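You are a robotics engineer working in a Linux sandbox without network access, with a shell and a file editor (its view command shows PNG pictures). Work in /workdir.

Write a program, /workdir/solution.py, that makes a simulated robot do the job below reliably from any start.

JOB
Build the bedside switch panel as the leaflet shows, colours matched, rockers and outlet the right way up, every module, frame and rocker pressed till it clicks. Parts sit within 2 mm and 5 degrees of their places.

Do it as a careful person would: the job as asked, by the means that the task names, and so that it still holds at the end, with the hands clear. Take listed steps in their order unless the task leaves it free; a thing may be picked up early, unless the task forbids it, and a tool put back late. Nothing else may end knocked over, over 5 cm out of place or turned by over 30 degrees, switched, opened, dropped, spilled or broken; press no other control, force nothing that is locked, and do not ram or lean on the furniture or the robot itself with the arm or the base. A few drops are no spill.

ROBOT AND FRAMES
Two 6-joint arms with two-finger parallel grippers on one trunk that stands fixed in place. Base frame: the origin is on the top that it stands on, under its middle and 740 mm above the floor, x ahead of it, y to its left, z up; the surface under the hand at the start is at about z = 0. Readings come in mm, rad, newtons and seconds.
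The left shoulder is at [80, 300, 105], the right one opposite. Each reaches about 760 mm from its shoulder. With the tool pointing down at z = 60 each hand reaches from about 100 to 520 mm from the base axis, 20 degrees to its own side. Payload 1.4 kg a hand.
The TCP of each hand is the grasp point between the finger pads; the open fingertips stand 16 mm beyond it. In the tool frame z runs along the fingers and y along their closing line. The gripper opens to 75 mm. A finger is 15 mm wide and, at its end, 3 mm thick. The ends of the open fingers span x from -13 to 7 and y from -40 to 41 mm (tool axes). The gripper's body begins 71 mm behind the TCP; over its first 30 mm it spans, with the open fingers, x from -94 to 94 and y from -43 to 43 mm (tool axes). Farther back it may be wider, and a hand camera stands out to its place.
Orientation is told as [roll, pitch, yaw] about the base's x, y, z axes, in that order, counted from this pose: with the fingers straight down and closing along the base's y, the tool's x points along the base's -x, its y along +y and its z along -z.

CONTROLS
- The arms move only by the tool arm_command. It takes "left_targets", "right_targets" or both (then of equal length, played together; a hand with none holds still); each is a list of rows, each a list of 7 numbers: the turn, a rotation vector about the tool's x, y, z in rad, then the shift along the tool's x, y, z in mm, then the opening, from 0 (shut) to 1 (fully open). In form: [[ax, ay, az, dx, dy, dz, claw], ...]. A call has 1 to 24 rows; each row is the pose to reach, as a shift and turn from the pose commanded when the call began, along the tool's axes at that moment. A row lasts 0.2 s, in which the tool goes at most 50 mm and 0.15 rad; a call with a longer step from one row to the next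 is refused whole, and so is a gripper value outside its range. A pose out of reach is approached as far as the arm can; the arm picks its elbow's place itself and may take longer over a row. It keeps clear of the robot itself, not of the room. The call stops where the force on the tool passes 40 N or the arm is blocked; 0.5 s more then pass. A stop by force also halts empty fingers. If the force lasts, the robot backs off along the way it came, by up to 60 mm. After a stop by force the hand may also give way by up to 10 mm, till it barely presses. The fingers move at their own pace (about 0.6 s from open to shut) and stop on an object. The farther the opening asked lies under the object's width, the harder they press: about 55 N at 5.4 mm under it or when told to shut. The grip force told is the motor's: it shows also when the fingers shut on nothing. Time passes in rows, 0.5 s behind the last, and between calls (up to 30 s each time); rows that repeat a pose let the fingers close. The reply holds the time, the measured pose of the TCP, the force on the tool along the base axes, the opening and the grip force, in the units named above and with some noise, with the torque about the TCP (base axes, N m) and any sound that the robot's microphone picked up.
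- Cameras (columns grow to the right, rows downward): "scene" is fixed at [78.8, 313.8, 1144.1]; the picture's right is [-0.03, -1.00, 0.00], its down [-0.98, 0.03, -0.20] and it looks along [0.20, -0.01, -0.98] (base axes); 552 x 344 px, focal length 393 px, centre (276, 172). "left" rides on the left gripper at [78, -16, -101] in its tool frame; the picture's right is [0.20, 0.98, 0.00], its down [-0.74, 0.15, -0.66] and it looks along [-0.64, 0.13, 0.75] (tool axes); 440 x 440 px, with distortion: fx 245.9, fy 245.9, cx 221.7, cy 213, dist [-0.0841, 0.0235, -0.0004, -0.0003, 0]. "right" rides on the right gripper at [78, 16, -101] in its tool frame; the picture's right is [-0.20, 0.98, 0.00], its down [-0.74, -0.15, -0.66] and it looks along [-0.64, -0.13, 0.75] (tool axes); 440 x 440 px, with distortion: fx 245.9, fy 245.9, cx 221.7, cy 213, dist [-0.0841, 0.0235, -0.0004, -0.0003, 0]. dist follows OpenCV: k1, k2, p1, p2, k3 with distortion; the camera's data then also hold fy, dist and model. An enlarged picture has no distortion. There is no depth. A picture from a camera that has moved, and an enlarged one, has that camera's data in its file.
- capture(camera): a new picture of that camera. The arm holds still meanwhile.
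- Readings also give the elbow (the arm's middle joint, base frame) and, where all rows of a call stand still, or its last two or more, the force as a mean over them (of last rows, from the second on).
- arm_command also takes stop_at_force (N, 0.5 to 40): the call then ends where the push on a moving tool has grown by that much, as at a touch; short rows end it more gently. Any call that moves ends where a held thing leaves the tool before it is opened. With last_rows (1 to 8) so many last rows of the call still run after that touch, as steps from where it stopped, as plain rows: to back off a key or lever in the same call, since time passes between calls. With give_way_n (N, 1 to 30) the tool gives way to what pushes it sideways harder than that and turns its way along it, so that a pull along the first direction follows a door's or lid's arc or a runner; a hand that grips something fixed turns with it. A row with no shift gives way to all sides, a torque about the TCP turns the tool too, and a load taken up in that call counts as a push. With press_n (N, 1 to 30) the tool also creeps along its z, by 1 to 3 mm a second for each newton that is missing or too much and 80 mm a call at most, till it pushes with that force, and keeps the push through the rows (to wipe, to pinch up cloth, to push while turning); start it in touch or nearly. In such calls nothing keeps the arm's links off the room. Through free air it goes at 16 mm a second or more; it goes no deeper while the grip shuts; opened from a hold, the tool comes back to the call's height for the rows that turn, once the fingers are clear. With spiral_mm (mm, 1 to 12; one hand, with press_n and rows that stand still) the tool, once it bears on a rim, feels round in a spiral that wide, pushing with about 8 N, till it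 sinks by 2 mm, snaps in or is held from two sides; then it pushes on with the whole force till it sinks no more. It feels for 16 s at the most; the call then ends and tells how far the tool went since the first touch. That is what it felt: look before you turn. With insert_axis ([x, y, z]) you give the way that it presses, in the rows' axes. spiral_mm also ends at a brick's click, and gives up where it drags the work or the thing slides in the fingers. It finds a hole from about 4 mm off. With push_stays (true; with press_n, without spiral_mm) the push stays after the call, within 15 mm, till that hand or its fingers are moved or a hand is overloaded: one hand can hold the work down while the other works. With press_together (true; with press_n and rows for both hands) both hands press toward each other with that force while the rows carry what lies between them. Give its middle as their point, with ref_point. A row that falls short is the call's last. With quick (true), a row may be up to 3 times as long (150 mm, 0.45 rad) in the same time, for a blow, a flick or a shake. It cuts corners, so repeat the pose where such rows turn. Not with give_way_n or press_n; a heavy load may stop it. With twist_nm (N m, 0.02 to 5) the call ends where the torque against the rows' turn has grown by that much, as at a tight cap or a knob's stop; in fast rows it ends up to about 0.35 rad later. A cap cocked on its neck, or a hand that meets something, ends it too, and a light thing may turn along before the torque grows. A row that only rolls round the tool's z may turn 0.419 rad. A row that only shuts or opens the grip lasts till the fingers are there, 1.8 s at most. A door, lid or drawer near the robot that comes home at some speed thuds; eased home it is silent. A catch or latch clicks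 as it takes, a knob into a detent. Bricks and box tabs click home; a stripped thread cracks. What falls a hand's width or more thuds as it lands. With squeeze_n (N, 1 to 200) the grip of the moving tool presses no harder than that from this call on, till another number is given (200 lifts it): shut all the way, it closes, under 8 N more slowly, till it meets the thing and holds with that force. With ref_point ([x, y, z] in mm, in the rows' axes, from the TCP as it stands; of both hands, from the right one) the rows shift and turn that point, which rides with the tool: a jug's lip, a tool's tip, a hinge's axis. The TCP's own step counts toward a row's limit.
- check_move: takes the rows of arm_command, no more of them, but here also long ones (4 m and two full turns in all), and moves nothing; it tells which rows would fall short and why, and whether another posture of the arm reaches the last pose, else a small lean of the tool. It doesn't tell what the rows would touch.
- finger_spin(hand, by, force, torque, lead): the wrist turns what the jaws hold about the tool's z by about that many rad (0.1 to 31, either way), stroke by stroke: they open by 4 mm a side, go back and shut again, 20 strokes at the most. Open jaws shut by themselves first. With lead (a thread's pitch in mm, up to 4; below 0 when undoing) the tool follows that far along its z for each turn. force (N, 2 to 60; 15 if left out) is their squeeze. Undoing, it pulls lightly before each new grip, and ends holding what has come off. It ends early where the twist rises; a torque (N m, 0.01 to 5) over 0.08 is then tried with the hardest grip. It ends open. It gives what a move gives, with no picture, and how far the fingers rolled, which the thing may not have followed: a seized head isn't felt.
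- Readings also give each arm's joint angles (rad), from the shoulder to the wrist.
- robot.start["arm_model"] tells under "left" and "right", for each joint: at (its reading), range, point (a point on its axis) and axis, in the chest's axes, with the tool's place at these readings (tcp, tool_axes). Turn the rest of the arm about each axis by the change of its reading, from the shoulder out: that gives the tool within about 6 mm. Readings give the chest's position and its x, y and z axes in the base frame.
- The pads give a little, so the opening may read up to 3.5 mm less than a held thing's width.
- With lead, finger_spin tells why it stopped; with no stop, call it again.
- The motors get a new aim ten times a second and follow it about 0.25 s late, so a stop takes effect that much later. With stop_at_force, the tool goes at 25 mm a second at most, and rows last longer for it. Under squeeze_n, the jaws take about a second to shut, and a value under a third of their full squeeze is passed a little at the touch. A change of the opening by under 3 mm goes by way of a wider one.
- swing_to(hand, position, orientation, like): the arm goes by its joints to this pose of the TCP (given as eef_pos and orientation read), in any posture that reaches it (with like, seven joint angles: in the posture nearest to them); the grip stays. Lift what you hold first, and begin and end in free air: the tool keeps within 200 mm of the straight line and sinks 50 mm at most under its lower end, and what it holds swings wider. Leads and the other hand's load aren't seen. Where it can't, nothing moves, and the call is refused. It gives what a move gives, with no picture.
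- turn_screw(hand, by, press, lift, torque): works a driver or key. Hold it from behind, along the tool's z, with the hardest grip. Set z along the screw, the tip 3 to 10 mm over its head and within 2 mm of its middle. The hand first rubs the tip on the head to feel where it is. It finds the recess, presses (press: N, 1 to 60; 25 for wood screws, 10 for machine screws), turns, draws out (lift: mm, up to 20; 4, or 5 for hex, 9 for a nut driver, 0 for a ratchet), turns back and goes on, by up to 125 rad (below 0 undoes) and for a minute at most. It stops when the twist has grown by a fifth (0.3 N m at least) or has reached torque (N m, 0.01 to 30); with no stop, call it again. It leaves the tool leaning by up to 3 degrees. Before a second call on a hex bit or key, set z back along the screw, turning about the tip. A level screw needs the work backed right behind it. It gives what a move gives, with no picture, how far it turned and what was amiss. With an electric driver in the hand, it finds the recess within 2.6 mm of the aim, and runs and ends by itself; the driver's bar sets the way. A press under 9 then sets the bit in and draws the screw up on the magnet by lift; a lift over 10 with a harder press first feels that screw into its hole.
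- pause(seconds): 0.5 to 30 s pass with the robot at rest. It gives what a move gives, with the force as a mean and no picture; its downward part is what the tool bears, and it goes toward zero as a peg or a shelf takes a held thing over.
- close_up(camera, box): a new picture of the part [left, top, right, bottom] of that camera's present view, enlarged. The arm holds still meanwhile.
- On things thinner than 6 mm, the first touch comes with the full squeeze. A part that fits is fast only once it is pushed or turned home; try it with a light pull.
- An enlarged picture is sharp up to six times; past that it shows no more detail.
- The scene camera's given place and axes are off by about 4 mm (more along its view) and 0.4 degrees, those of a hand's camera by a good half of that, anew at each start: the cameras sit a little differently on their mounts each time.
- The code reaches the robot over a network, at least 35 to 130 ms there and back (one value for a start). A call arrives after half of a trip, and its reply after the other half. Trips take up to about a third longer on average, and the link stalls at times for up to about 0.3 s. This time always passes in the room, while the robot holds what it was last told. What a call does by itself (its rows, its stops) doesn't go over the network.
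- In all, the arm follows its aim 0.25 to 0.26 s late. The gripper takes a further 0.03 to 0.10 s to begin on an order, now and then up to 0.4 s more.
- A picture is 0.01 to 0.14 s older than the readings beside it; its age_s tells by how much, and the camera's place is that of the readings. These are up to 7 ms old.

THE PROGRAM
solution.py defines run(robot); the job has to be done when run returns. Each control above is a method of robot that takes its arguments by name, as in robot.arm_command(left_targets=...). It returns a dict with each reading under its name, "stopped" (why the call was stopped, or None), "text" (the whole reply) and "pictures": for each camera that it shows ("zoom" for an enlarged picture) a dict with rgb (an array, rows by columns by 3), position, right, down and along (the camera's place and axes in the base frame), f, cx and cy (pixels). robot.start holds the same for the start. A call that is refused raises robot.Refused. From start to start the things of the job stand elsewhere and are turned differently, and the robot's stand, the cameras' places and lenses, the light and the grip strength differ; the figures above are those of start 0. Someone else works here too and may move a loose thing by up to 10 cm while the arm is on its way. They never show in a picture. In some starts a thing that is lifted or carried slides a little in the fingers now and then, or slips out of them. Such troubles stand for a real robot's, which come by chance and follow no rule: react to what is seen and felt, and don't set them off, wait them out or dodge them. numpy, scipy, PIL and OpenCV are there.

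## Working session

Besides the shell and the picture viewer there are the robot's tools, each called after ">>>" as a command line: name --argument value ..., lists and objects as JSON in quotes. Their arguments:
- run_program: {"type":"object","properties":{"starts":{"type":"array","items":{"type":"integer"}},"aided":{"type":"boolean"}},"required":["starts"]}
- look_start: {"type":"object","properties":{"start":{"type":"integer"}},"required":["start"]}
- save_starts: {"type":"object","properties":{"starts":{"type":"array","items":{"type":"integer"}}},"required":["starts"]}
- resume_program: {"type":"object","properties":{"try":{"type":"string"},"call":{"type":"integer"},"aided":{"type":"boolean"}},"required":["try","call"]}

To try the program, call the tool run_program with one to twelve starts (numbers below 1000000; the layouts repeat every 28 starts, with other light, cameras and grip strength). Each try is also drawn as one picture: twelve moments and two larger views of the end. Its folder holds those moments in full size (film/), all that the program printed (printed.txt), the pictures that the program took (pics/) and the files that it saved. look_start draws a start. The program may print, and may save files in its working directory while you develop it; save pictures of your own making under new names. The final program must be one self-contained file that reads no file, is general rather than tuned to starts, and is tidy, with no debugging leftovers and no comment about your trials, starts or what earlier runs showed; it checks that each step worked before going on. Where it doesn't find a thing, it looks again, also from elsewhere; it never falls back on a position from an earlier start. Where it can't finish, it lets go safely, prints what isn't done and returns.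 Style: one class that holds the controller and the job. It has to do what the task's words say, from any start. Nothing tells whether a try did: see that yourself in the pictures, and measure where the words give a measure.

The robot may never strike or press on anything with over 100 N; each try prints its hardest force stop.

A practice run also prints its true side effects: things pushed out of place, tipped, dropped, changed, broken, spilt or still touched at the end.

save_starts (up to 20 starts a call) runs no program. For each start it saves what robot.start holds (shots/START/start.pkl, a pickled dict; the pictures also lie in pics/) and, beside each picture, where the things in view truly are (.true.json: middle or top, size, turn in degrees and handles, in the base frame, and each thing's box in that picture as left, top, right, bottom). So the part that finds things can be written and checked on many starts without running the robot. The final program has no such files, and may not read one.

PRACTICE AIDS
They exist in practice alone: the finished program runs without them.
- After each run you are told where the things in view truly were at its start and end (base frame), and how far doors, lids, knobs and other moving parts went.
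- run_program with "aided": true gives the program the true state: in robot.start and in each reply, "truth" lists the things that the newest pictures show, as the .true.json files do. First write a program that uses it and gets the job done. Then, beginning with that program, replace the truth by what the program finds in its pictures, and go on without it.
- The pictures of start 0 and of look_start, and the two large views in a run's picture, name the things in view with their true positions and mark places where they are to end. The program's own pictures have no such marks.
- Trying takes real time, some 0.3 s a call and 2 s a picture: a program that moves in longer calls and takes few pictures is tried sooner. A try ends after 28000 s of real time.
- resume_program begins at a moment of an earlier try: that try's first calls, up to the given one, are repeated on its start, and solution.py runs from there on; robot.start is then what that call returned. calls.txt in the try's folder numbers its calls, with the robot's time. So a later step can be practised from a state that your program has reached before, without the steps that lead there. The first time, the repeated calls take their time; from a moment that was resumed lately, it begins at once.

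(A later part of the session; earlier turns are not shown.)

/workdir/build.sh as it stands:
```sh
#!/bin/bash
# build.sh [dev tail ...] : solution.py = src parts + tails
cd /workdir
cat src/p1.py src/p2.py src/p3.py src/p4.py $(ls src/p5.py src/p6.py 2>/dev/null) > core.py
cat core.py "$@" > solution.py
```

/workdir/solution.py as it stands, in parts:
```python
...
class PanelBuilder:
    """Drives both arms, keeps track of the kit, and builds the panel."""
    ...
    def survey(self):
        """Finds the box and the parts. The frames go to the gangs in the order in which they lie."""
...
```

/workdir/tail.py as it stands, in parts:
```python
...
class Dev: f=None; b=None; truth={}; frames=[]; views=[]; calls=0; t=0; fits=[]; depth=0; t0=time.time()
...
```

>>> run_program --starts '[50402,50405,50407,50413,50414,50416,50417,50418,50420,50422,50424,50427]' --aided false

```text
start 50402: the program ran to its end; ended at 1214 s after 530 calls; force stops 0; side effects: none; picture: runs/039_start50402/film.png
truly, at the start (base frame, mm): switch box middle [314.0, 313.0, 26.0], turned -88.0 degrees; red switch module middle [140.0, 528.0, 18.0], turned 107.0 degrees; do-not-disturb rocker middle [276.0, -4.0, 5.0], turned -20.0 degrees; green switch module middle [554.0, 646.0, 18.0], turned -45.0 degrees; make-up-room rocker middle [193.0, 141.0, 5.0], turned -174.0 degrees; blue switch module middle [483.0, 558.0, 18.0], turned 93.0 degrees; bed lamp rocker middle [207.0, 20.0, 5.0], turned 31.0 degrees; yellow switch module middle [233.0, 637.0, 18.0], turned -20.0 degrees; desk lamp rocker middle [316.0, 66.0, 5.0], turned 116.0 degrees; grey switch module middle [323.0, 580.0, 18.0], turned 69.0 degrees; master rocker middle [383.0, 45.0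, 5.0], turned -105.0 degrees; outlet module middle [407.0, 653.0, 18.0], turned -2.0 degrees; cover frame middle [478.0, 473.0, 6.0], turned 89.0 degrees; cover frame middle [437.0, 368.0, 6.0], turned -90.0 degrees; cover frame middle [454.0, 257.0, 6.0], turned 71.0 degrees; cover frame middle [444.0, 134.0, 6.0], turned -85.0 degrees
truly, at the end (base frame, mm): switch box middle [314.0, 313.0, 26.0], turned -88.0 degrees; do-not-disturb rocker middle [310.0, 454.0, 65.0], turned -87.0 degrees; make-up-room rocker middle [311.0, 431.0, 65.0], turned -89.0 degrees; bed lamp rocker middle [312.0, 368.0, 65.0], turned -88.0 degrees; desk lamp rocker middle [313.0, 345.0, 65.0], turned -88.0 degrees; grey switch module middle [315.0, 270.0, 46.0], turned -88.0 degrees; master rocker middle [315.0, 270.0, 65.0], turned -88.0 degrees; outlet module middle [318.0, 184.0, 46.0], turned -88.0 degrees; cover frame middle [310.0, 442.0, 58.0], turned 92.0 degrees; cover frame middle [313.0, 356.0, 58.0], turned -178.0 degrees; cover frame middle [315.0, 270.0, 58.0], turned -88.0 degrees; cover frame middle [318.0, 184.0, 58.0], turned -89.0 degrees; drip grid middle [322.0, -123.0, 13.0], turned 0.0 degrees; conditioner bottle middle [332.0, -195.0, 65.0], turned -90.0 degrees; shampoo bottle middle [252.0, -195.0, 65.0], turned -90.0 degrees; body wash bottle middle [412.0, -195.0, 65.0], turned -90.0 degrees
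The panel is built.

start 50405: the program ran to its end; ended at 1527 s after 652 calls; force stops 0; side effects: none; picture: runs/039_start50405/film.png
truly, at the start (base frame, mm): switch box middle [278.0, 326.0, 26.0], turned -89.0 degrees; red switch module middle [217.0, 582.0, 18.0], turned 53.0 degrees; do-not-disturb rocker middle [344.0, -33.0, 5.0], turned -79.0 degrees; green switch module middle [580.0, 633.0, 18.0], turned 74.0 degrees; make-up-room rocker middle [148.0, 75.0, 5.0], turned 15.0 degrees; blue switch module middle [447.0, 587.0, 18.0], turned 133.0 degrees; bed lamp rocker middle [207.0, -53.0, 5.0], turned -123.0 degrees; yellow switch module middle [225.0, 684.0, 18.0], turned 111.0 degrees; desk lamp rocker middle [276.0, 18.0, 5.0], turned -127.0 degrees; grey switch module middle [371.0, 595.0, 18.0], turned -74.0 degrees; master rocker middle [477.0, 14.0, 5.0], turned -83.0 degrees; outlet module middle [329.0, 671.0, 18.0], turned -107.0 degrees; cover frame middle [427.0, 481.0, 6.0], turned -83.0 degrees; cover frame middle [437.0, 368.0, 6.0], turned -90.0 degrees; cover frame middle [431.0, 250.0, 6.0], turned 20.0 degrees; cover frame middle [476.0, 122.0, 6.0], turned -97.0 degrees
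truly, at the end (base frame, mm): switch box middle [278.0, 326.0, 26.0], turned -89.0 degrees; do-not-disturb rocker middle [275.0, 466.0, 65.0], turned -89.0 degrees; green switch module middle [275.0, 443.0, 46.0], turned -89.0 degrees; make-up-room rocker middle [275.0, 443.0, 65.0], turned -88.0 degrees; blue switch module middle [277.0, 380.0, 46.0], turned -88.0 degrees; bed lamp rocker middle [277.0, 380.0, 65.0], turned -89.0 degrees; yellow switch module middle [278.0, 357.0, 47.0], turned -88.0 degrees; desk lamp rocker middle [278.0, 358.0, 66.0], turned -88.0 degrees; grey switch module middle [279.0, 283.0, 46.0], turned 91.0 degrees; master rocker middle [279.0, 283.0, 65.0], turned -89.0 degrees; outlet module middle [282.0, 197.0, 46.0], turned -88.0 degrees; cover frame middle [275.0, 455.0, 58.0], turned -89.0 degrees; cover frame middle [277.0, 369.0, 58.0], turned -178.0 degrees; cover frame middle [279.0, 283.0, 58.0], turned -89.0 degrees; cover frame middle [282.0, 197.0, 58.0], turned 92.0 degrees; drip grid middle [322.0, -123.0, 13.0], turned 0.0 degrees
green module: the left hand does not reach there
The panel is built.

start 50407: the program ran to its end; ended at 1200 s after 536 calls; force stops 0; side effects: none; picture: runs/039_start50407/film.png
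truly, at the start (base frame, mm): switch box middle [278.0, 320.0, 26.0], turned -88.0 degrees; red switch module middle [260.0, 591.0, 18.0], turned -112.0 degrees; do-not-disturb rocker middle [399.0, -28.0, 5.0], turned 61.0 degrees; green switch module middle [547.0, 676.0, 18.0], turned 88.0 degrees; make-up-room rocker middle [153.0, 140.0, 5.0], turned -86.0 degrees; blue switch module middle [479.0, 569.0, 18.0], turned 77.0 degrees; bed lamp rocker middle [322.0, -29.0, 5.0], turned -86.0 degrees; yellow switch module middle [145.0, 605.0, 18.0], turned -106.0 degrees; desk lamp rocker middle [375.0, 97.0, 5.0], turned -86.0 degrees; grey switch module middle [412.0, 580.0, 18.0], turned -85.0 degrees; master rocker middle [496.0, 44.0, 5.0], turned 9.0 degrees; outlet module middle [340.0, 662.0, 18.0], turned 165.0 degrees; cover frame middle [465.0, 487.0, 6.0], turned -103.0 degrees; cover frame middle [432.0, 363.0, 6.0], turned 173.0 degrees; cover frame middle [461.0, 250.0, 6.0], turned -90.0 degrees; cover frame middle [459.0, 146.0, 6.0], turned -1.0 degrees
truly, at the end (base frame, mm): switch box middle [279.0, 320.0, 26.0], turned -88.0 degrees; red switch module middle [274.0, 460.0, 46.0], turned -88.0 degrees; do-not-disturb rocker middle [274.0, 460.0, 65.0], turned -88.0 degrees; green switch module middle [275.0, 438.0, 46.0], turned 92.0 degrees; make-up-room rocker middle [275.0, 438.0, 65.0], turned -89.0 degrees; blue switch module middle [277.0, 374.0, 46.0], turned -88.0 degrees; bed lamp rocker middle [277.0, 374.0, 65.0], turned -88.0 degrees; yellow switch module middle [278.0, 352.0, 46.0], turned 92.0 degrees; desk lamp rocker middle [278.0, 352.0, 65.0], turned -88.0 degrees; grey switch module middle [280.0, 277.0, 46.0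], turned 92.0 degrees; master rocker middle [280.0, 277.0, 65.0], turned -89.0 degrees; outlet module middle [282.0, 191.0, 46.0], turned -88.0 degrees; cover frame middle [275.0, 449.0, 58.0], turned -88.0 degrees; cover frame middle [277.0, 363.0, 58.0], turned 2.0 degrees; cover frame middle [280.0, 277.0, 58.0], turned -88.0 degrees; cover frame middle [282.0, 191.0, 58.0], turned 2.0 degrees
The panel is built.

start 50413: the program ran to its end; ended at 1451 s after 637 calls; force stops 0; side effects: none; picture: runs/039_start50413/film.png
truly, at the start (base frame, mm): switch box middle [285.0, 119.0, 26.0], turned -92.0 degrees; red switch module middle [235.0, 358.0, 18.0], turned 33.0 degrees; do-not-disturb rocker middle [381.0, -266.0, 5.0], turned 113.0 degrees; green switch module middle [441.0, 461.0, 18.0], turned -73.0 degrees; make-up-room rocker middle [297.0, -189.0, 5.0], turned -53.0 degrees; blue switch module middle [455.0, 363.0, 18.0], turned 62.0 degrees; bed lamp rocker middle [250.0, -127.0, 5.0], turned 100.0 degrees; yellow switch module middle [66.0, 477.0, 18.0], turned 128.0 degrees; desk lamp rocker middle [355.0, -153.0, 5.0], turned -166.0 degrees; grey switch module middle [355.0, 402.0, 18.0], turned -83.0 degrees; master rocker middle [554.0, -148.0, 5.0], turned 111.0 degrees; outlet module middle [285.0, 473.0, 18.0], turned 81.0 degrees; cover frame middle [425.0, 279.0, 6.0], turned -98.0 degrees; cover frame middle [437.0, 168.0, 6.0], turned -90.0 degrees; cover frame middle [440.0, 53.0, 6.0], turned 116.0 degrees; cover frame middle [437.0, -62.0, 6.0], turned -90.0 degrees
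truly, at the end (base frame, mm): switch box middle [285.0, 119.0, 26.0], turned -92.0 degrees; do-not-disturb rocker middle [289.0, 260.0, 65.0], turned -92.0 degrees; make-up-room rocker middle [288.0, 237.0, 65.0], turned -92.0 degrees; bed lamp rocker middle [286.0, 173.0, 65.0], turned -91.0 degrees; desk lamp rocker middle [285.0, 150.0, 65.0], turned -92.0 degrees; grey switch module middle [284.0, 76.0, 46.0], turned 88.0 degrees; master rocker middle [284.0, 76.0, 65.0], turned -92.0 degrees; outlet module middle [281.0, -10.0, 46.0], turned -91.0 degrees; cover frame middle [289.0, 248.0, 58.0], turned 88.0 degrees; cover frame middle [286.0, 162.0, 58.0], turned 88.0 degrees; cover frame middle [284.0, 76.0, 58.0], turned 88.0 degrees; cover frame middle [281.0, -10.0, 58.0], turned -91.0 degrees; leaflet middle [643.0, 152.0, 133.0], turned -91.0 degrees; shampoo bottle middle [252.0, -395.0, 65.0], turned -90.0 degrees; conditioner bottle middle [332.0, -395.0, 65.0], turned -90.0 degrees
The panel is built.

start 50414: the program ran to its end; ended at 1411 s after 592 calls; force stops 0; side effects: none; picture: runs/039_start50414/film.png
truly, at the start (base frame, mm): switch box middle [301.0, 61.0, 26.0], turned -92.0 degrees; red switch module middle [166.0, 225.0, 18.0], turned 66.0 degrees; do-not-disturb rocker middle [379.0, -290.0, 5.0], turned 48.0 degrees; green switch module middle [403.0, 426.0, 18.0], turned 52.0 degrees; make-up-room rocker middle [149.0, -99.0, 5.0], turned 171.0 degrees; blue switch module middle [480.0, 335.0, 18.0], turned -89.0 degrees; yellow switch module middle [266.0, 319.0, 18.0], turned -89.0 degrees; desk lamp rocker middle [287.0, -269.0, 5.0], turned 139.0 degrees; grey switch module middle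 [342.0, 304.0, 18.0], turned -87.0 degrees; master rocker middle [479.0, -270.0, 5.0], turned -96.0 degrees; outlet module middle [326.0, 383.0, 18.0], turned 44.0 degrees; cover frame middle [450.0, 238.0, 6.0], turned -77.0 degrees; cover frame middle [476.0, 111.0, 6.0], turned -92.0 degrees; cover frame middle [479.0, 0.0, 6.0], turned -84.0 degrees; cover frame middle [454.0, -109.0, 6.0], turned -81.0 degrees; drip grid middle [322.0, -373.0, 13.0], turned 0.0 degrees
truly, at the end (base frame, mm): switch box middle [301.0, 61.0, 26.0], turned -92.0 degrees; do-not-disturb rocker middle [306.0, 202.0, 65.0], turned -91.0 degrees; make-up-room rocker middle [305.0, 179.0, 65.0], turned -92.0 degrees; bed lamp rocker middle [303.0, 116.0, 65.0], turned -92.0 degrees; desk lamp rocker middle [302.0, 93.0, 65.0], turned -91.0 degrees; grey switch module middle [300.0, 18.0, 46.0], turned 88.0 degrees; master rocker middle [300.0, 18.0, 65.0], turned -93.0 degrees; outlet module middle [297.0, -68.0, 46.0], turned -92.0 degrees; cover frame middle [306.0, 190.0, 58.0], turned 178.0 degrees; cover frame middle [303.0, 104.0, 58.0], turned 88.0 degrees; cover frame middle [300.0, 18.0, 58.0], turned -92.0 degrees; cover frame middle [297.0, -68.0, 58.0], turned 178.0 degrees; drip grid middle [322.0, -373.0, 13.0], turned 0.0 degrees; conditioner bottle middle [332.0, -445.0, 65.0], turned -90.0 degrees; shampoo bottle middle [252.0, -445.0, 65.0], turned -90.0 degrees; body wash bottle middle [412.0, -445.0, 65.0], turned -90.0 degrees
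The panel is built.

start 50416: the program ran to its end; ended at 1226 s after 531 calls; force stops 0; side effects: none; picture: runs/039_start50416/film.png
truly, at the start (base frame, mm): switch box middle [284.0, 303.0, 26.0], turned -87.0 degrees; red switch module middle [174.0, 541.0, 18.0], turned 35.0 degrees; do-not-disturb rocker middle [310.0, -56.0, 5.0], turned 13.0 degrees; green switch module middle [506.0, 638.0, 18.0], turned -31.0 degrees; make-up-room rocker middle [260.0, 65.0, 5.0], turned 91.0 degrees; blue switch module middle [432.0, 585.0, 18.0], turned -85.0 degrees; bed lamp rocker middle [161.0, -13.0, 5.0], turned -162.0 degrees; yellow switch module middle [281.0, 643.0, 18.0], turned -2.0 degrees; desk lamp rocker middle [358.0, 76.0, 5.0], turned -105.0 degrees; grey switch module middle [331.0, 571.0, 18.0], turned 119.0 degrees; master rocker middle [446.0, 22.0, 5.0], turned -71.0 degrees; outlet module middle [363.0, 665.0, 18.0], turned 7.0 degrees; cover frame middle [445.0, 488.0, 6.0], turned -92.0 degrees; cover frame middle [457.0, 356.0, 6.0], turned -96.0 degrees; cover frame middle [459.0, 237.0, 6.0], turned -80.0 degrees; cover frame middle [472.0, 127.0, 6.0], turned -178.0 degrees
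truly, at the end (base frame, mm): switch box middle [284.0, 303.0, 26.0], turned -87.0 degrees; do-not-disturb rocker middle [276.0, 443.0, 65.0], turned -86.0 degrees; green switch module middle [277.0, 420.0, 46.0], turned 94.0 degrees; make-up-room rocker middle [277.0, 420.0, 65.0], turned -87.0 degrees; blue switch module middle [281.0, 357.0, 46.0], turned 94.0 degrees; bed lamp rocker middle [281.0, 357.0, 65.0], turned -86.0 degrees; desk lamp rocker middle [282.0, 335.0, 66.0], turned -87.0 degrees; grey switch module middle [287.0, 260.0, 46.0], turned -87.0 degrees; master rocker middle [287.0, 260.0, 65.0], turned -87.0 degrees; outlet module middle [292.0, 174.0, 46.0], turned -86.0 degrees; cover frame middle [276.0, 432.0, 58.0], turned -87.0 degrees; cover frame middle [281.0, 346.0, 58.0], turned 93.0 degrees; cover frame middle [287.0, 260.0, 58.0], turned -177.0 degrees; cover frame middle [292.0, 174.0, 58.0], turned -176.0 degrees; drip grid middle [322.0, -123.0, 13.0], turned 0.0 degrees; leaflet middle [632.0, 250.0, 133.0], turned -90.0 degrees
The panel is built.

start 50417: the program ran to its end; ended at 1450 s after 600 calls; force stops 0; side effects: none; picture: runs/039_start50417/film.png
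truly, at the start (base frame, mm): switch box middle [247.0, -8.0, 26.0], turned -109.0 degrees; red switch module middle [248.0, 263.0, 18.0], turned -65.0 degrees; do-not-disturb rocker middle [376.0, -326.0, 5.0], turned -163.0 degrees; green switch module middle [371.0, 315.0, 18.0], turned 136.0 degrees; make-up-room rocker middle [227.0, -260.0, 5.0], turned 163.0 degrees; blue switch module middle [392.0, 240.0, 18.0], turned 171.0 degrees; bed lamp rocker middle [301.0, -324.0, 5.0], turned 85.0 degrees; yellow switch module middle [305.0, 364.0, 18.0], turned -166.0 degrees; desk lamp rocker middle [366.0, -248.0, 5.0], turned -17.0 degrees; grey switch module middle [336.0, 248.0, 18.0], turned -81.0 degrees; master rocker middle [468.0, -266.0, 5.0], turned -9.0 degrees; outlet module middle [226.0, 342.0, 18.0], turned -84.0 degrees; cover frame middle [469.0, 174.0, 6.0], turned 173.0 degrees; cover frame middle [426.0, 67.0, 6.0], turned -90.0 degrees; cover frame middle [457.0, -45.0, 6.0], turned -96.0 degrees; cover frame middle [462.0, -161.0, 6.0], turned -82.0 degrees
truly, at the end (base frame, mm): switch box middle [247.0, -8.0, 26.0], turned -109.0 degrees; red switch module middle [293.0, 125.0, 46.0], turned 71.0 degrees; do-not-disturb rocker middle [293.0, 125.0, 65.0], turned -109.0 degrees; green switch module middle [286.0, 103.0, 46.0], turned -109.0 degrees; make-up-room rocker middle [286.0, 104.0, 65.0], turned -109.0 degrees; blue switch module middle [265.0, 44.0, 46.0], turned 71.0 degrees; bed lamp rocker middle [265.0, 44.0, 65.0], turned -109.0 degrees; yellow switch module middle [258.0, 22.0, 46.0], turned 71.0 degrees; desk lamp rocker middle [257.0, 22.0, 65.0], turned -109.0 degrees; grey switch module middle [233.0, -48.0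, 46.0], turned 71.0 degrees; master rocker middle [233.0, -48.0, 65.0], turned -108.0 degrees; outlet module middle [205.0, -130.0, 46.0], turned -109.0 degrees; cover frame middle [289.0, 114.0, 58.0], turned -19.0 degrees; cover frame middle [261.0, 33.0, 58.0], turned 161.0 degrees; cover frame middle [233.0, -48.0, 58.0], turned -109.0 degrees; cover frame middle [205.0, -130.0, 58.0], turned 161.0 degrees
The panel is built.

start 50418: the program ran to its end; ended at 1370 s after 584 calls; force stops 0; side effects: none; picture: runs/039_start50418/film.png
truly, at the start (base frame, mm): switch box middle [279.0, 302.0, 26.0], turned -89.0 degrees; red switch module middle [160.0, 494.0, 18.0], turned 88.0 degrees; do-not-disturb rocker middle [442.0, -26.0, 5.0], turned -35.0 degrees; green switch module middle [457.0, 654.0, 18.0], turned -121.0 degrees; make-up-room rocker middle [127.0, 164.0, 5.0], turned -93.0 degrees; blue switch module middle [364.0, 570.0, 18.0], turned 98.0 degrees; bed lamp rocker middle [232.0, -55.0, 5.0], turned 101.0 degrees; yellow switch module middle [148.0, 619.0, 18.0], turned -64.0 degrees; desk lamp rocker middle [318.0, 25.0, 5.0], turned 100.0 degrees; grey switch module middle [237.0, 587.0, 18.0], turned 91.0 degrees; master rocker middle [553.0, 37.0, 5.0], turned -65.0 degrees; outlet module middle [321.0, 649.0, 18.0], turned 128.0 degrees; cover frame middle [452.0, 474.0, 6.0], turned -101.0 degrees; cover frame middle [434.0, 356.0, 6.0], turned -93.0 degrees; cover frame middle [418.0, 245.0, 6.0], turned -80.0 degrees; cover frame middle [424.0, 123.0, 6.0], turned -81.0 degrees
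truly, at the end (base frame, mm): switch box middle [279.0, 302.0, 26.0], turned -89.0 degrees; red switch module middle [278.0, 443.0, 46.0], turned 90.0 degrees; do-not-disturb rocker middle [278.0, 443.0, 65.0], turned -90.0 degrees; green switch module middle [278.0, 420.0, 46.0], turned -89.0 degrees; make-up-room rocker middle [279.0, 420.0, 65.0], turned -89.0 degrees; blue switch module middle [279.0, 357.0, 46.0], turned -89.0 degrees; bed lamp rocker middle [279.0, 357.0, 65.0], turned -89.0 degrees; yellow switch module middle [279.0, 334.0, 46.0], turned -89.0 degrees; desk lamp rocker middle [279.0, 334.0, 65.0], turned -90.0 degrees; grey switch module middle [280.0, 259.0, 46.0], turned 90.0 degrees; master rocker middle [280.0, 259.0, 65.0], turned -90.0 degrees; outlet module middle [281.0, 173.0, 46.0], turned -89.0 degrees; cover frame middle [278.0, 431.0, 58.0], turned 90.0 degrees; cover frame middle [279.0, 345.0, 58.0], turned -179.0 degrees; cover frame middle [280.0, 259.0, 58.0], turned -179.0 degrees; cover frame middle [281.0, 173.0, 58.0], turned -179.0 degrees
The panel is built.

start 50420: the program ran to its end; ended at 1431 s after 577 calls; force stops 0; side effects: none; picture: runs/039_start50420/film.png
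truly, at the start (base frame, mm): switch box middle [270.0, 93.0, 26.0], turned -93.0 degrees; red switch module middle [240.0, 329.0, 18.0], turned -115.0 degrees; do-not-disturb rocker middle [373.0, -268.0, 5.0], turned -149.0 degrees; green switch module middle [291.0, 389.0, 18.0], turned -78.0 degrees; make-up-room rocker middle [123.0, -5.0, 5.0], turned 77.0 degrees; blue switch module middle [575.0, 361.0, 18.0], turned 0.0 degrees; bed lamp rocker middle [85.0, -177.0, 5.0], turned -163.0 degrees; desk lamp rocker middle [283.0, -178.0, 5.0], turned -31.0 degrees; grey switch module middle [354.0, 348.0, 18.0], turned -94.0 degrees; master rocker middle [477.0, -178.0, 5.0], turned -91.0 degrees; outlet module middle [430.0, 411.0, 18.0], turned -119.0 degrees; cover frame middle [437.0, 282.0, 6.0], turned -90.0 degrees; cover frame middle [436.0, 180.0, 6.0], turned -90.0 degrees; cover frame middle [430.0, 61.0, 6.0], turned -101.0 degrees; cover frame middle [412.0, -63.0, 6.0], turned -92.0 degrees; body wash bottle middle [412.0, -395.0, 65.0], turned -90.0 degrees
truly, at the end (base frame, mm): switch box middle [270.0, 93.0, 26.0], turned -93.0 degrees; red switch module middle [278.0, 233.0, 46.0], turned 87.0 degrees; do-not-disturb rocker middle [278.0, 233.0, 65.0], turned -93.0 degrees; green switch module middle [276.0, 210.0, 46.0], turned 88.0 degrees; make-up-room rocker middle [277.0, 210.0, 65.0], turned -93.0 degrees; blue switch module middle [273.0, 147.0, 46.0], turned -92.0 degrees; bed lamp rocker middle [273.0, 147.0, 65.0], turned -93.0 degrees; yellow switch module middle [272.0, 124.0, 47.0], turned 87.0 degrees; desk lamp rocker middle [272.0, 125.0, 66.0], turned -93.0 degrees; grey switch module middle [268.0, 50.0, 46.0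], turned 87.0 degrees; master rocker middle [268.0, 50.0, 65.0], turned -93.0 degrees; outlet module middle [264.0, -36.0, 46.0], turned -93.0 degrees; cover frame middle [277.0, 222.0, 58.0], turned -92.0 degrees; cover frame middle [273.0, 136.0, 58.0], turned 87.0 degrees; cover frame middle [268.0, 50.0, 58.0], turned 87.0 degrees; cover frame middle [264.0, -36.0, 58.0], turned -93.0 degrees
blue rocker: right arm: right hand out of reach, approached as far as the arm can
blue rocker: the spot for it is not free
The panel is built.

start 50422: the program ran to its end; ended at 2899 s after 1142 calls; force stops 0; side effects: none; picture: runs/039_start50422/film.png
truly, at the start (base frame, mm): switch box middle [290.0, 10.0, 26.0], turned -90.0 degrees; red switch module middle [139.0, 186.0, 18.0], turned -176.0 degrees; do-not-disturb rocker middle [305.0, -316.0, 5.0], turned 145.0 degrees; green switch module middle [574.0, 297.0, 18.0], turned 115.0 degrees; make-up-room rocker middle [271.0, -229.0, 5.0], turned 165.0 degrees; blue switch module middle [353.0, 253.0, 18.0], turned -94.0 degrees; bed lamp rocker middle [234.0, -338.0, 5.0], turned 145.0 degrees; desk lamp rocker middle [383.0, -221.0, 5.0], turned 4.0 degrees; grey switch module middle [397.0, 164.0, 18.0], turned -94.0 degrees; master rocker middle [446.0, -281.0, 5.0], turned 143.0 degrees; outlet module middle [468.0, 386.0, 18.0], turned 152.0 degrees; cover frame middle [481.0, 198.0, 6.0], turned -93.0 degrees; cover frame middle [458.0, 64.0, 6.0], turned 113.0 degrees; cover frame middle [423.0, -59.0, 6.0], turned -93.0 degrees; cover frame middle [457.0, -168.0, 6.0], turned -96.0 degrees; drip grid middle [322.0, -423.0, 13.0], turned 0.0 degrees
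truly, at the end (base frame, mm): switch box middle [290.0, 10.0, 26.0], turned -90.0 degrees; red switch module middle [290.0, 150.0, 46.0], turned 90.0 degrees; do-not-disturb rocker middle [290.0, 150.0, 65.0], turned -90.0 degrees; make-up-room rocker middle [290.0, 127.0, 65.0], turned -90.0 degrees; bed lamp rocker middle [290.0, 64.0, 65.0], turned -90.0 degrees; desk lamp rocker middle [290.0, 41.0, 65.0], turned -90.0 degrees; grey switch module middle [290.0, -33.0, 46.0], turned -90.0 degrees; master rocker middle [290.0, -33.0, 65.0], turned -90.0 degrees; outlet module middle [289.0, -119.0, 46.0], turned -90.0 degrees; cover frame middle [290.0, 139.0, 58.0], turned 90.0 degrees; cover frame middle [290.0, 53.0, 58.0], turned 0.0 degrees; cover frame middle [290.0, -33.0, 58.0], turned -90.0 degrees; cover frame middle [289.0, -119.0, 58.0], turned 180.0 degrees; drip grid middle [322.0, -423.0, 13.0], turned 0.0 degrees; leaflet middle [645.0, 25.0, 133.0], turned -91.0 degrees; conditioner bottle middle [332.0, -495.0, 65.0], turned -90.0 degrees
outlet: it is nowhere to be seen
outlet: it is nowhere to be seen
outlet: it is nowhere to be seen
outlet: it is nowhere to be seen
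outlet: it is nowhere to be seen
outlet: it is nowhere to be seen
outlet: it is nowhere to be seen
outlet: it is nowhere to be seen
The panel is built.

start 50424: the program ran to its end; ended at 1489 s after 602 calls; force stops 0; side effects: none; picture: runs/039_start50424/film.png
truly, at the start (base frame, mm): switch box middle [312.0, 299.0, 26.0], turned -91.0 degrees; red switch module middle [202.0, 559.0, 18.0], turned -103.0 degrees; do-not-disturb rocker middle [323.0, -2.0, 5.0], turned 75.0 degrees; green switch module middle [556.0, 609.0, 18.0], turned 168.0 degrees; make-up-room rocker middle [206.0, 17.0, 5.0], turned -128.0 degrees; blue switch module middle [385.0, 615.0, 18.0], turned -61.0 degrees; bed lamp rocker middle [194.0, 77.0, 5.0], turned -127.0 degrees; yellow switch module middle [80.0, 625.0, 18.0], turned 56.0 degrees; desk lamp rocker middle [332.0, 63.0, 5.0], turned -169.0 degrees; grey switch module middle [304.0, 592.0, 18.0], turned -26.0 degrees; master rocker middle [451.0, 2.0, 5.0], turned -74.0 degrees; outlet module middle [323.0, 685.0, 18.0], turned 87.0 degrees; cover frame middle [464.0, 484.0, 6.0], turned -125.0 degrees; cover frame middle [458.0, 355.0, 6.0], turned -86.0 degrees; cover frame middle [437.0, 253.0, 6.0], turned -90.0 degrees; cover frame middle [462.0, 130.0, 6.0], turned -97.0 degrees
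truly, at the end (base frame, mm): switch box middle [312.0, 299.0, 26.0], turned -91.0 degrees; red switch module middle [315.0, 439.0, 46.0], turned -91.0 degrees; do-not-disturb rocker middle [315.0, 439.0, 65.0], turned -92.0 degrees; green switch module middle [315.0, 417.0, 46.0], turned -91.0 degrees; make-up-room rocker middle [315.0, 417.0, 65.0], turned -92.0 degrees; bed lamp rocker middle [313.0, 353.0, 65.0], turned -92.0 degrees; desk lamp rocker middle [313.0, 331.0, 65.0], turned -91.0 degrees; grey switch module middle [311.0, 256.0, 46.0], turned 89.0 degrees; master rocker middle [311.0, 256.0, 65.0], turned -91.0 degrees; outlet module middle [310.0, 170.0, 46.0], turned -91.0 degrees; cover frame middle [315.0, 428.0, 58.0], turned 89.0 degrees; cover frame middle [313.0, 342.0, 58.0], turned 179.0 degrees; cover frame middle [311.0, 256.0, 58.0], turned 180.0 degrees; cover frame middle [310.0, 170.0, 58.0], turned 89.0 degrees; drip grid middle [322.0, -123.0, 13.0], turned 0.0 degrees; conditioner bottle middle [332.0, -195.0, 65.0], turned -90.0 degrees
The panel is built.

start 50427: the program ran to its end; ended at 1336 s after 586 calls; force stops 0; side effects: none; picture: runs/039_start50427/film.png
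truly, at the start (base frame, mm): switch box middle [306.0, -7.0, 26.0], turned -88.0 degrees; red switch module middle [222.0, 266.0, 18.0], turned -107.0 degrees; do-not-disturb rocker middle [341.0, -352.0, 5.0], turned 96.0 degrees; green switch module middle [518.0, 337.0, 18.0], turned -68.0 degrees; make-up-room rocker middle [182.0, -310.0, 5.0], turned -98.0 degrees; blue switch module middle [446.0, 266.0, 18.0], turned 137.0 degrees; bed lamp rocker middle [174.0, -236.0, 5.0], turned 120.0 degrees; yellow switch module middle [220.0, 335.0, 18.0], turned -145.0 degrees; desk lamp rocker middle [312.0, -250.0, 5.0], turned -127.0 degrees; grey switch module middle [365.0, 244.0, 18.0], turned 101.0 degrees; master rocker middle [434.0, -263.0, 5.0], turned 11.0 degrees; outlet module middle [400.0, 344.0, 18.0], turned 169.0 degrees; cover frame middle [483.0, 170.0, 6.0], turned 176.0 degrees; cover frame middle [437.0, 68.0, 6.0], turned -90.0 degrees; cover frame middle [479.0, -44.0, 6.0], turned -162.0 degrees; cover frame middle [437.0, -162.0, 6.0], turned -90.0 degrees
truly, at the end (base frame, mm): switch box middle [306.0, -7.0, 26.0], turned -88.0 degrees; red switch module middle [301.0, 133.0, 46.0], turned 92.0 degrees; do-not-disturb rocker middle [301.0, 133.0, 65.0], turned -87.0 degrees; green switch module middle [302.0, 111.0, 46.0], turned 92.0 degrees; make-up-room rocker middle [302.0, 111.0, 65.0], turned -89.0 degrees; blue switch module middle [304.0, 48.0, 46.0], turned 92.0 degrees; bed lamp rocker middle [304.0, 47.0, 65.0], turned -88.0 degrees; yellow switch module middle [305.0, 25.0, 46.0], turned 92.0 degrees; desk lamp rocker middle [305.0, 25.0, 65.0], turned -87.0 degrees; grey switch module middle [308.0, -50.0, 46.0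], turned 92.0 degrees; master rocker middle [308.0, -50.0, 65.0], turned -88.0 degrees; outlet module middle [311.0, -136.0, 46.0], turned -88.0 degrees; cover frame middle [301.0, 122.0, 58.0], turned 2.0 degrees; cover frame middle [304.0, 36.0, 58.0], turned -178.0 degrees; cover frame middle [308.0, -50.0, 58.0], turned -178.0 degrees; cover frame middle [311.0, -136.0, 58.0], turned -88.0 degrees
The panel is built.
```

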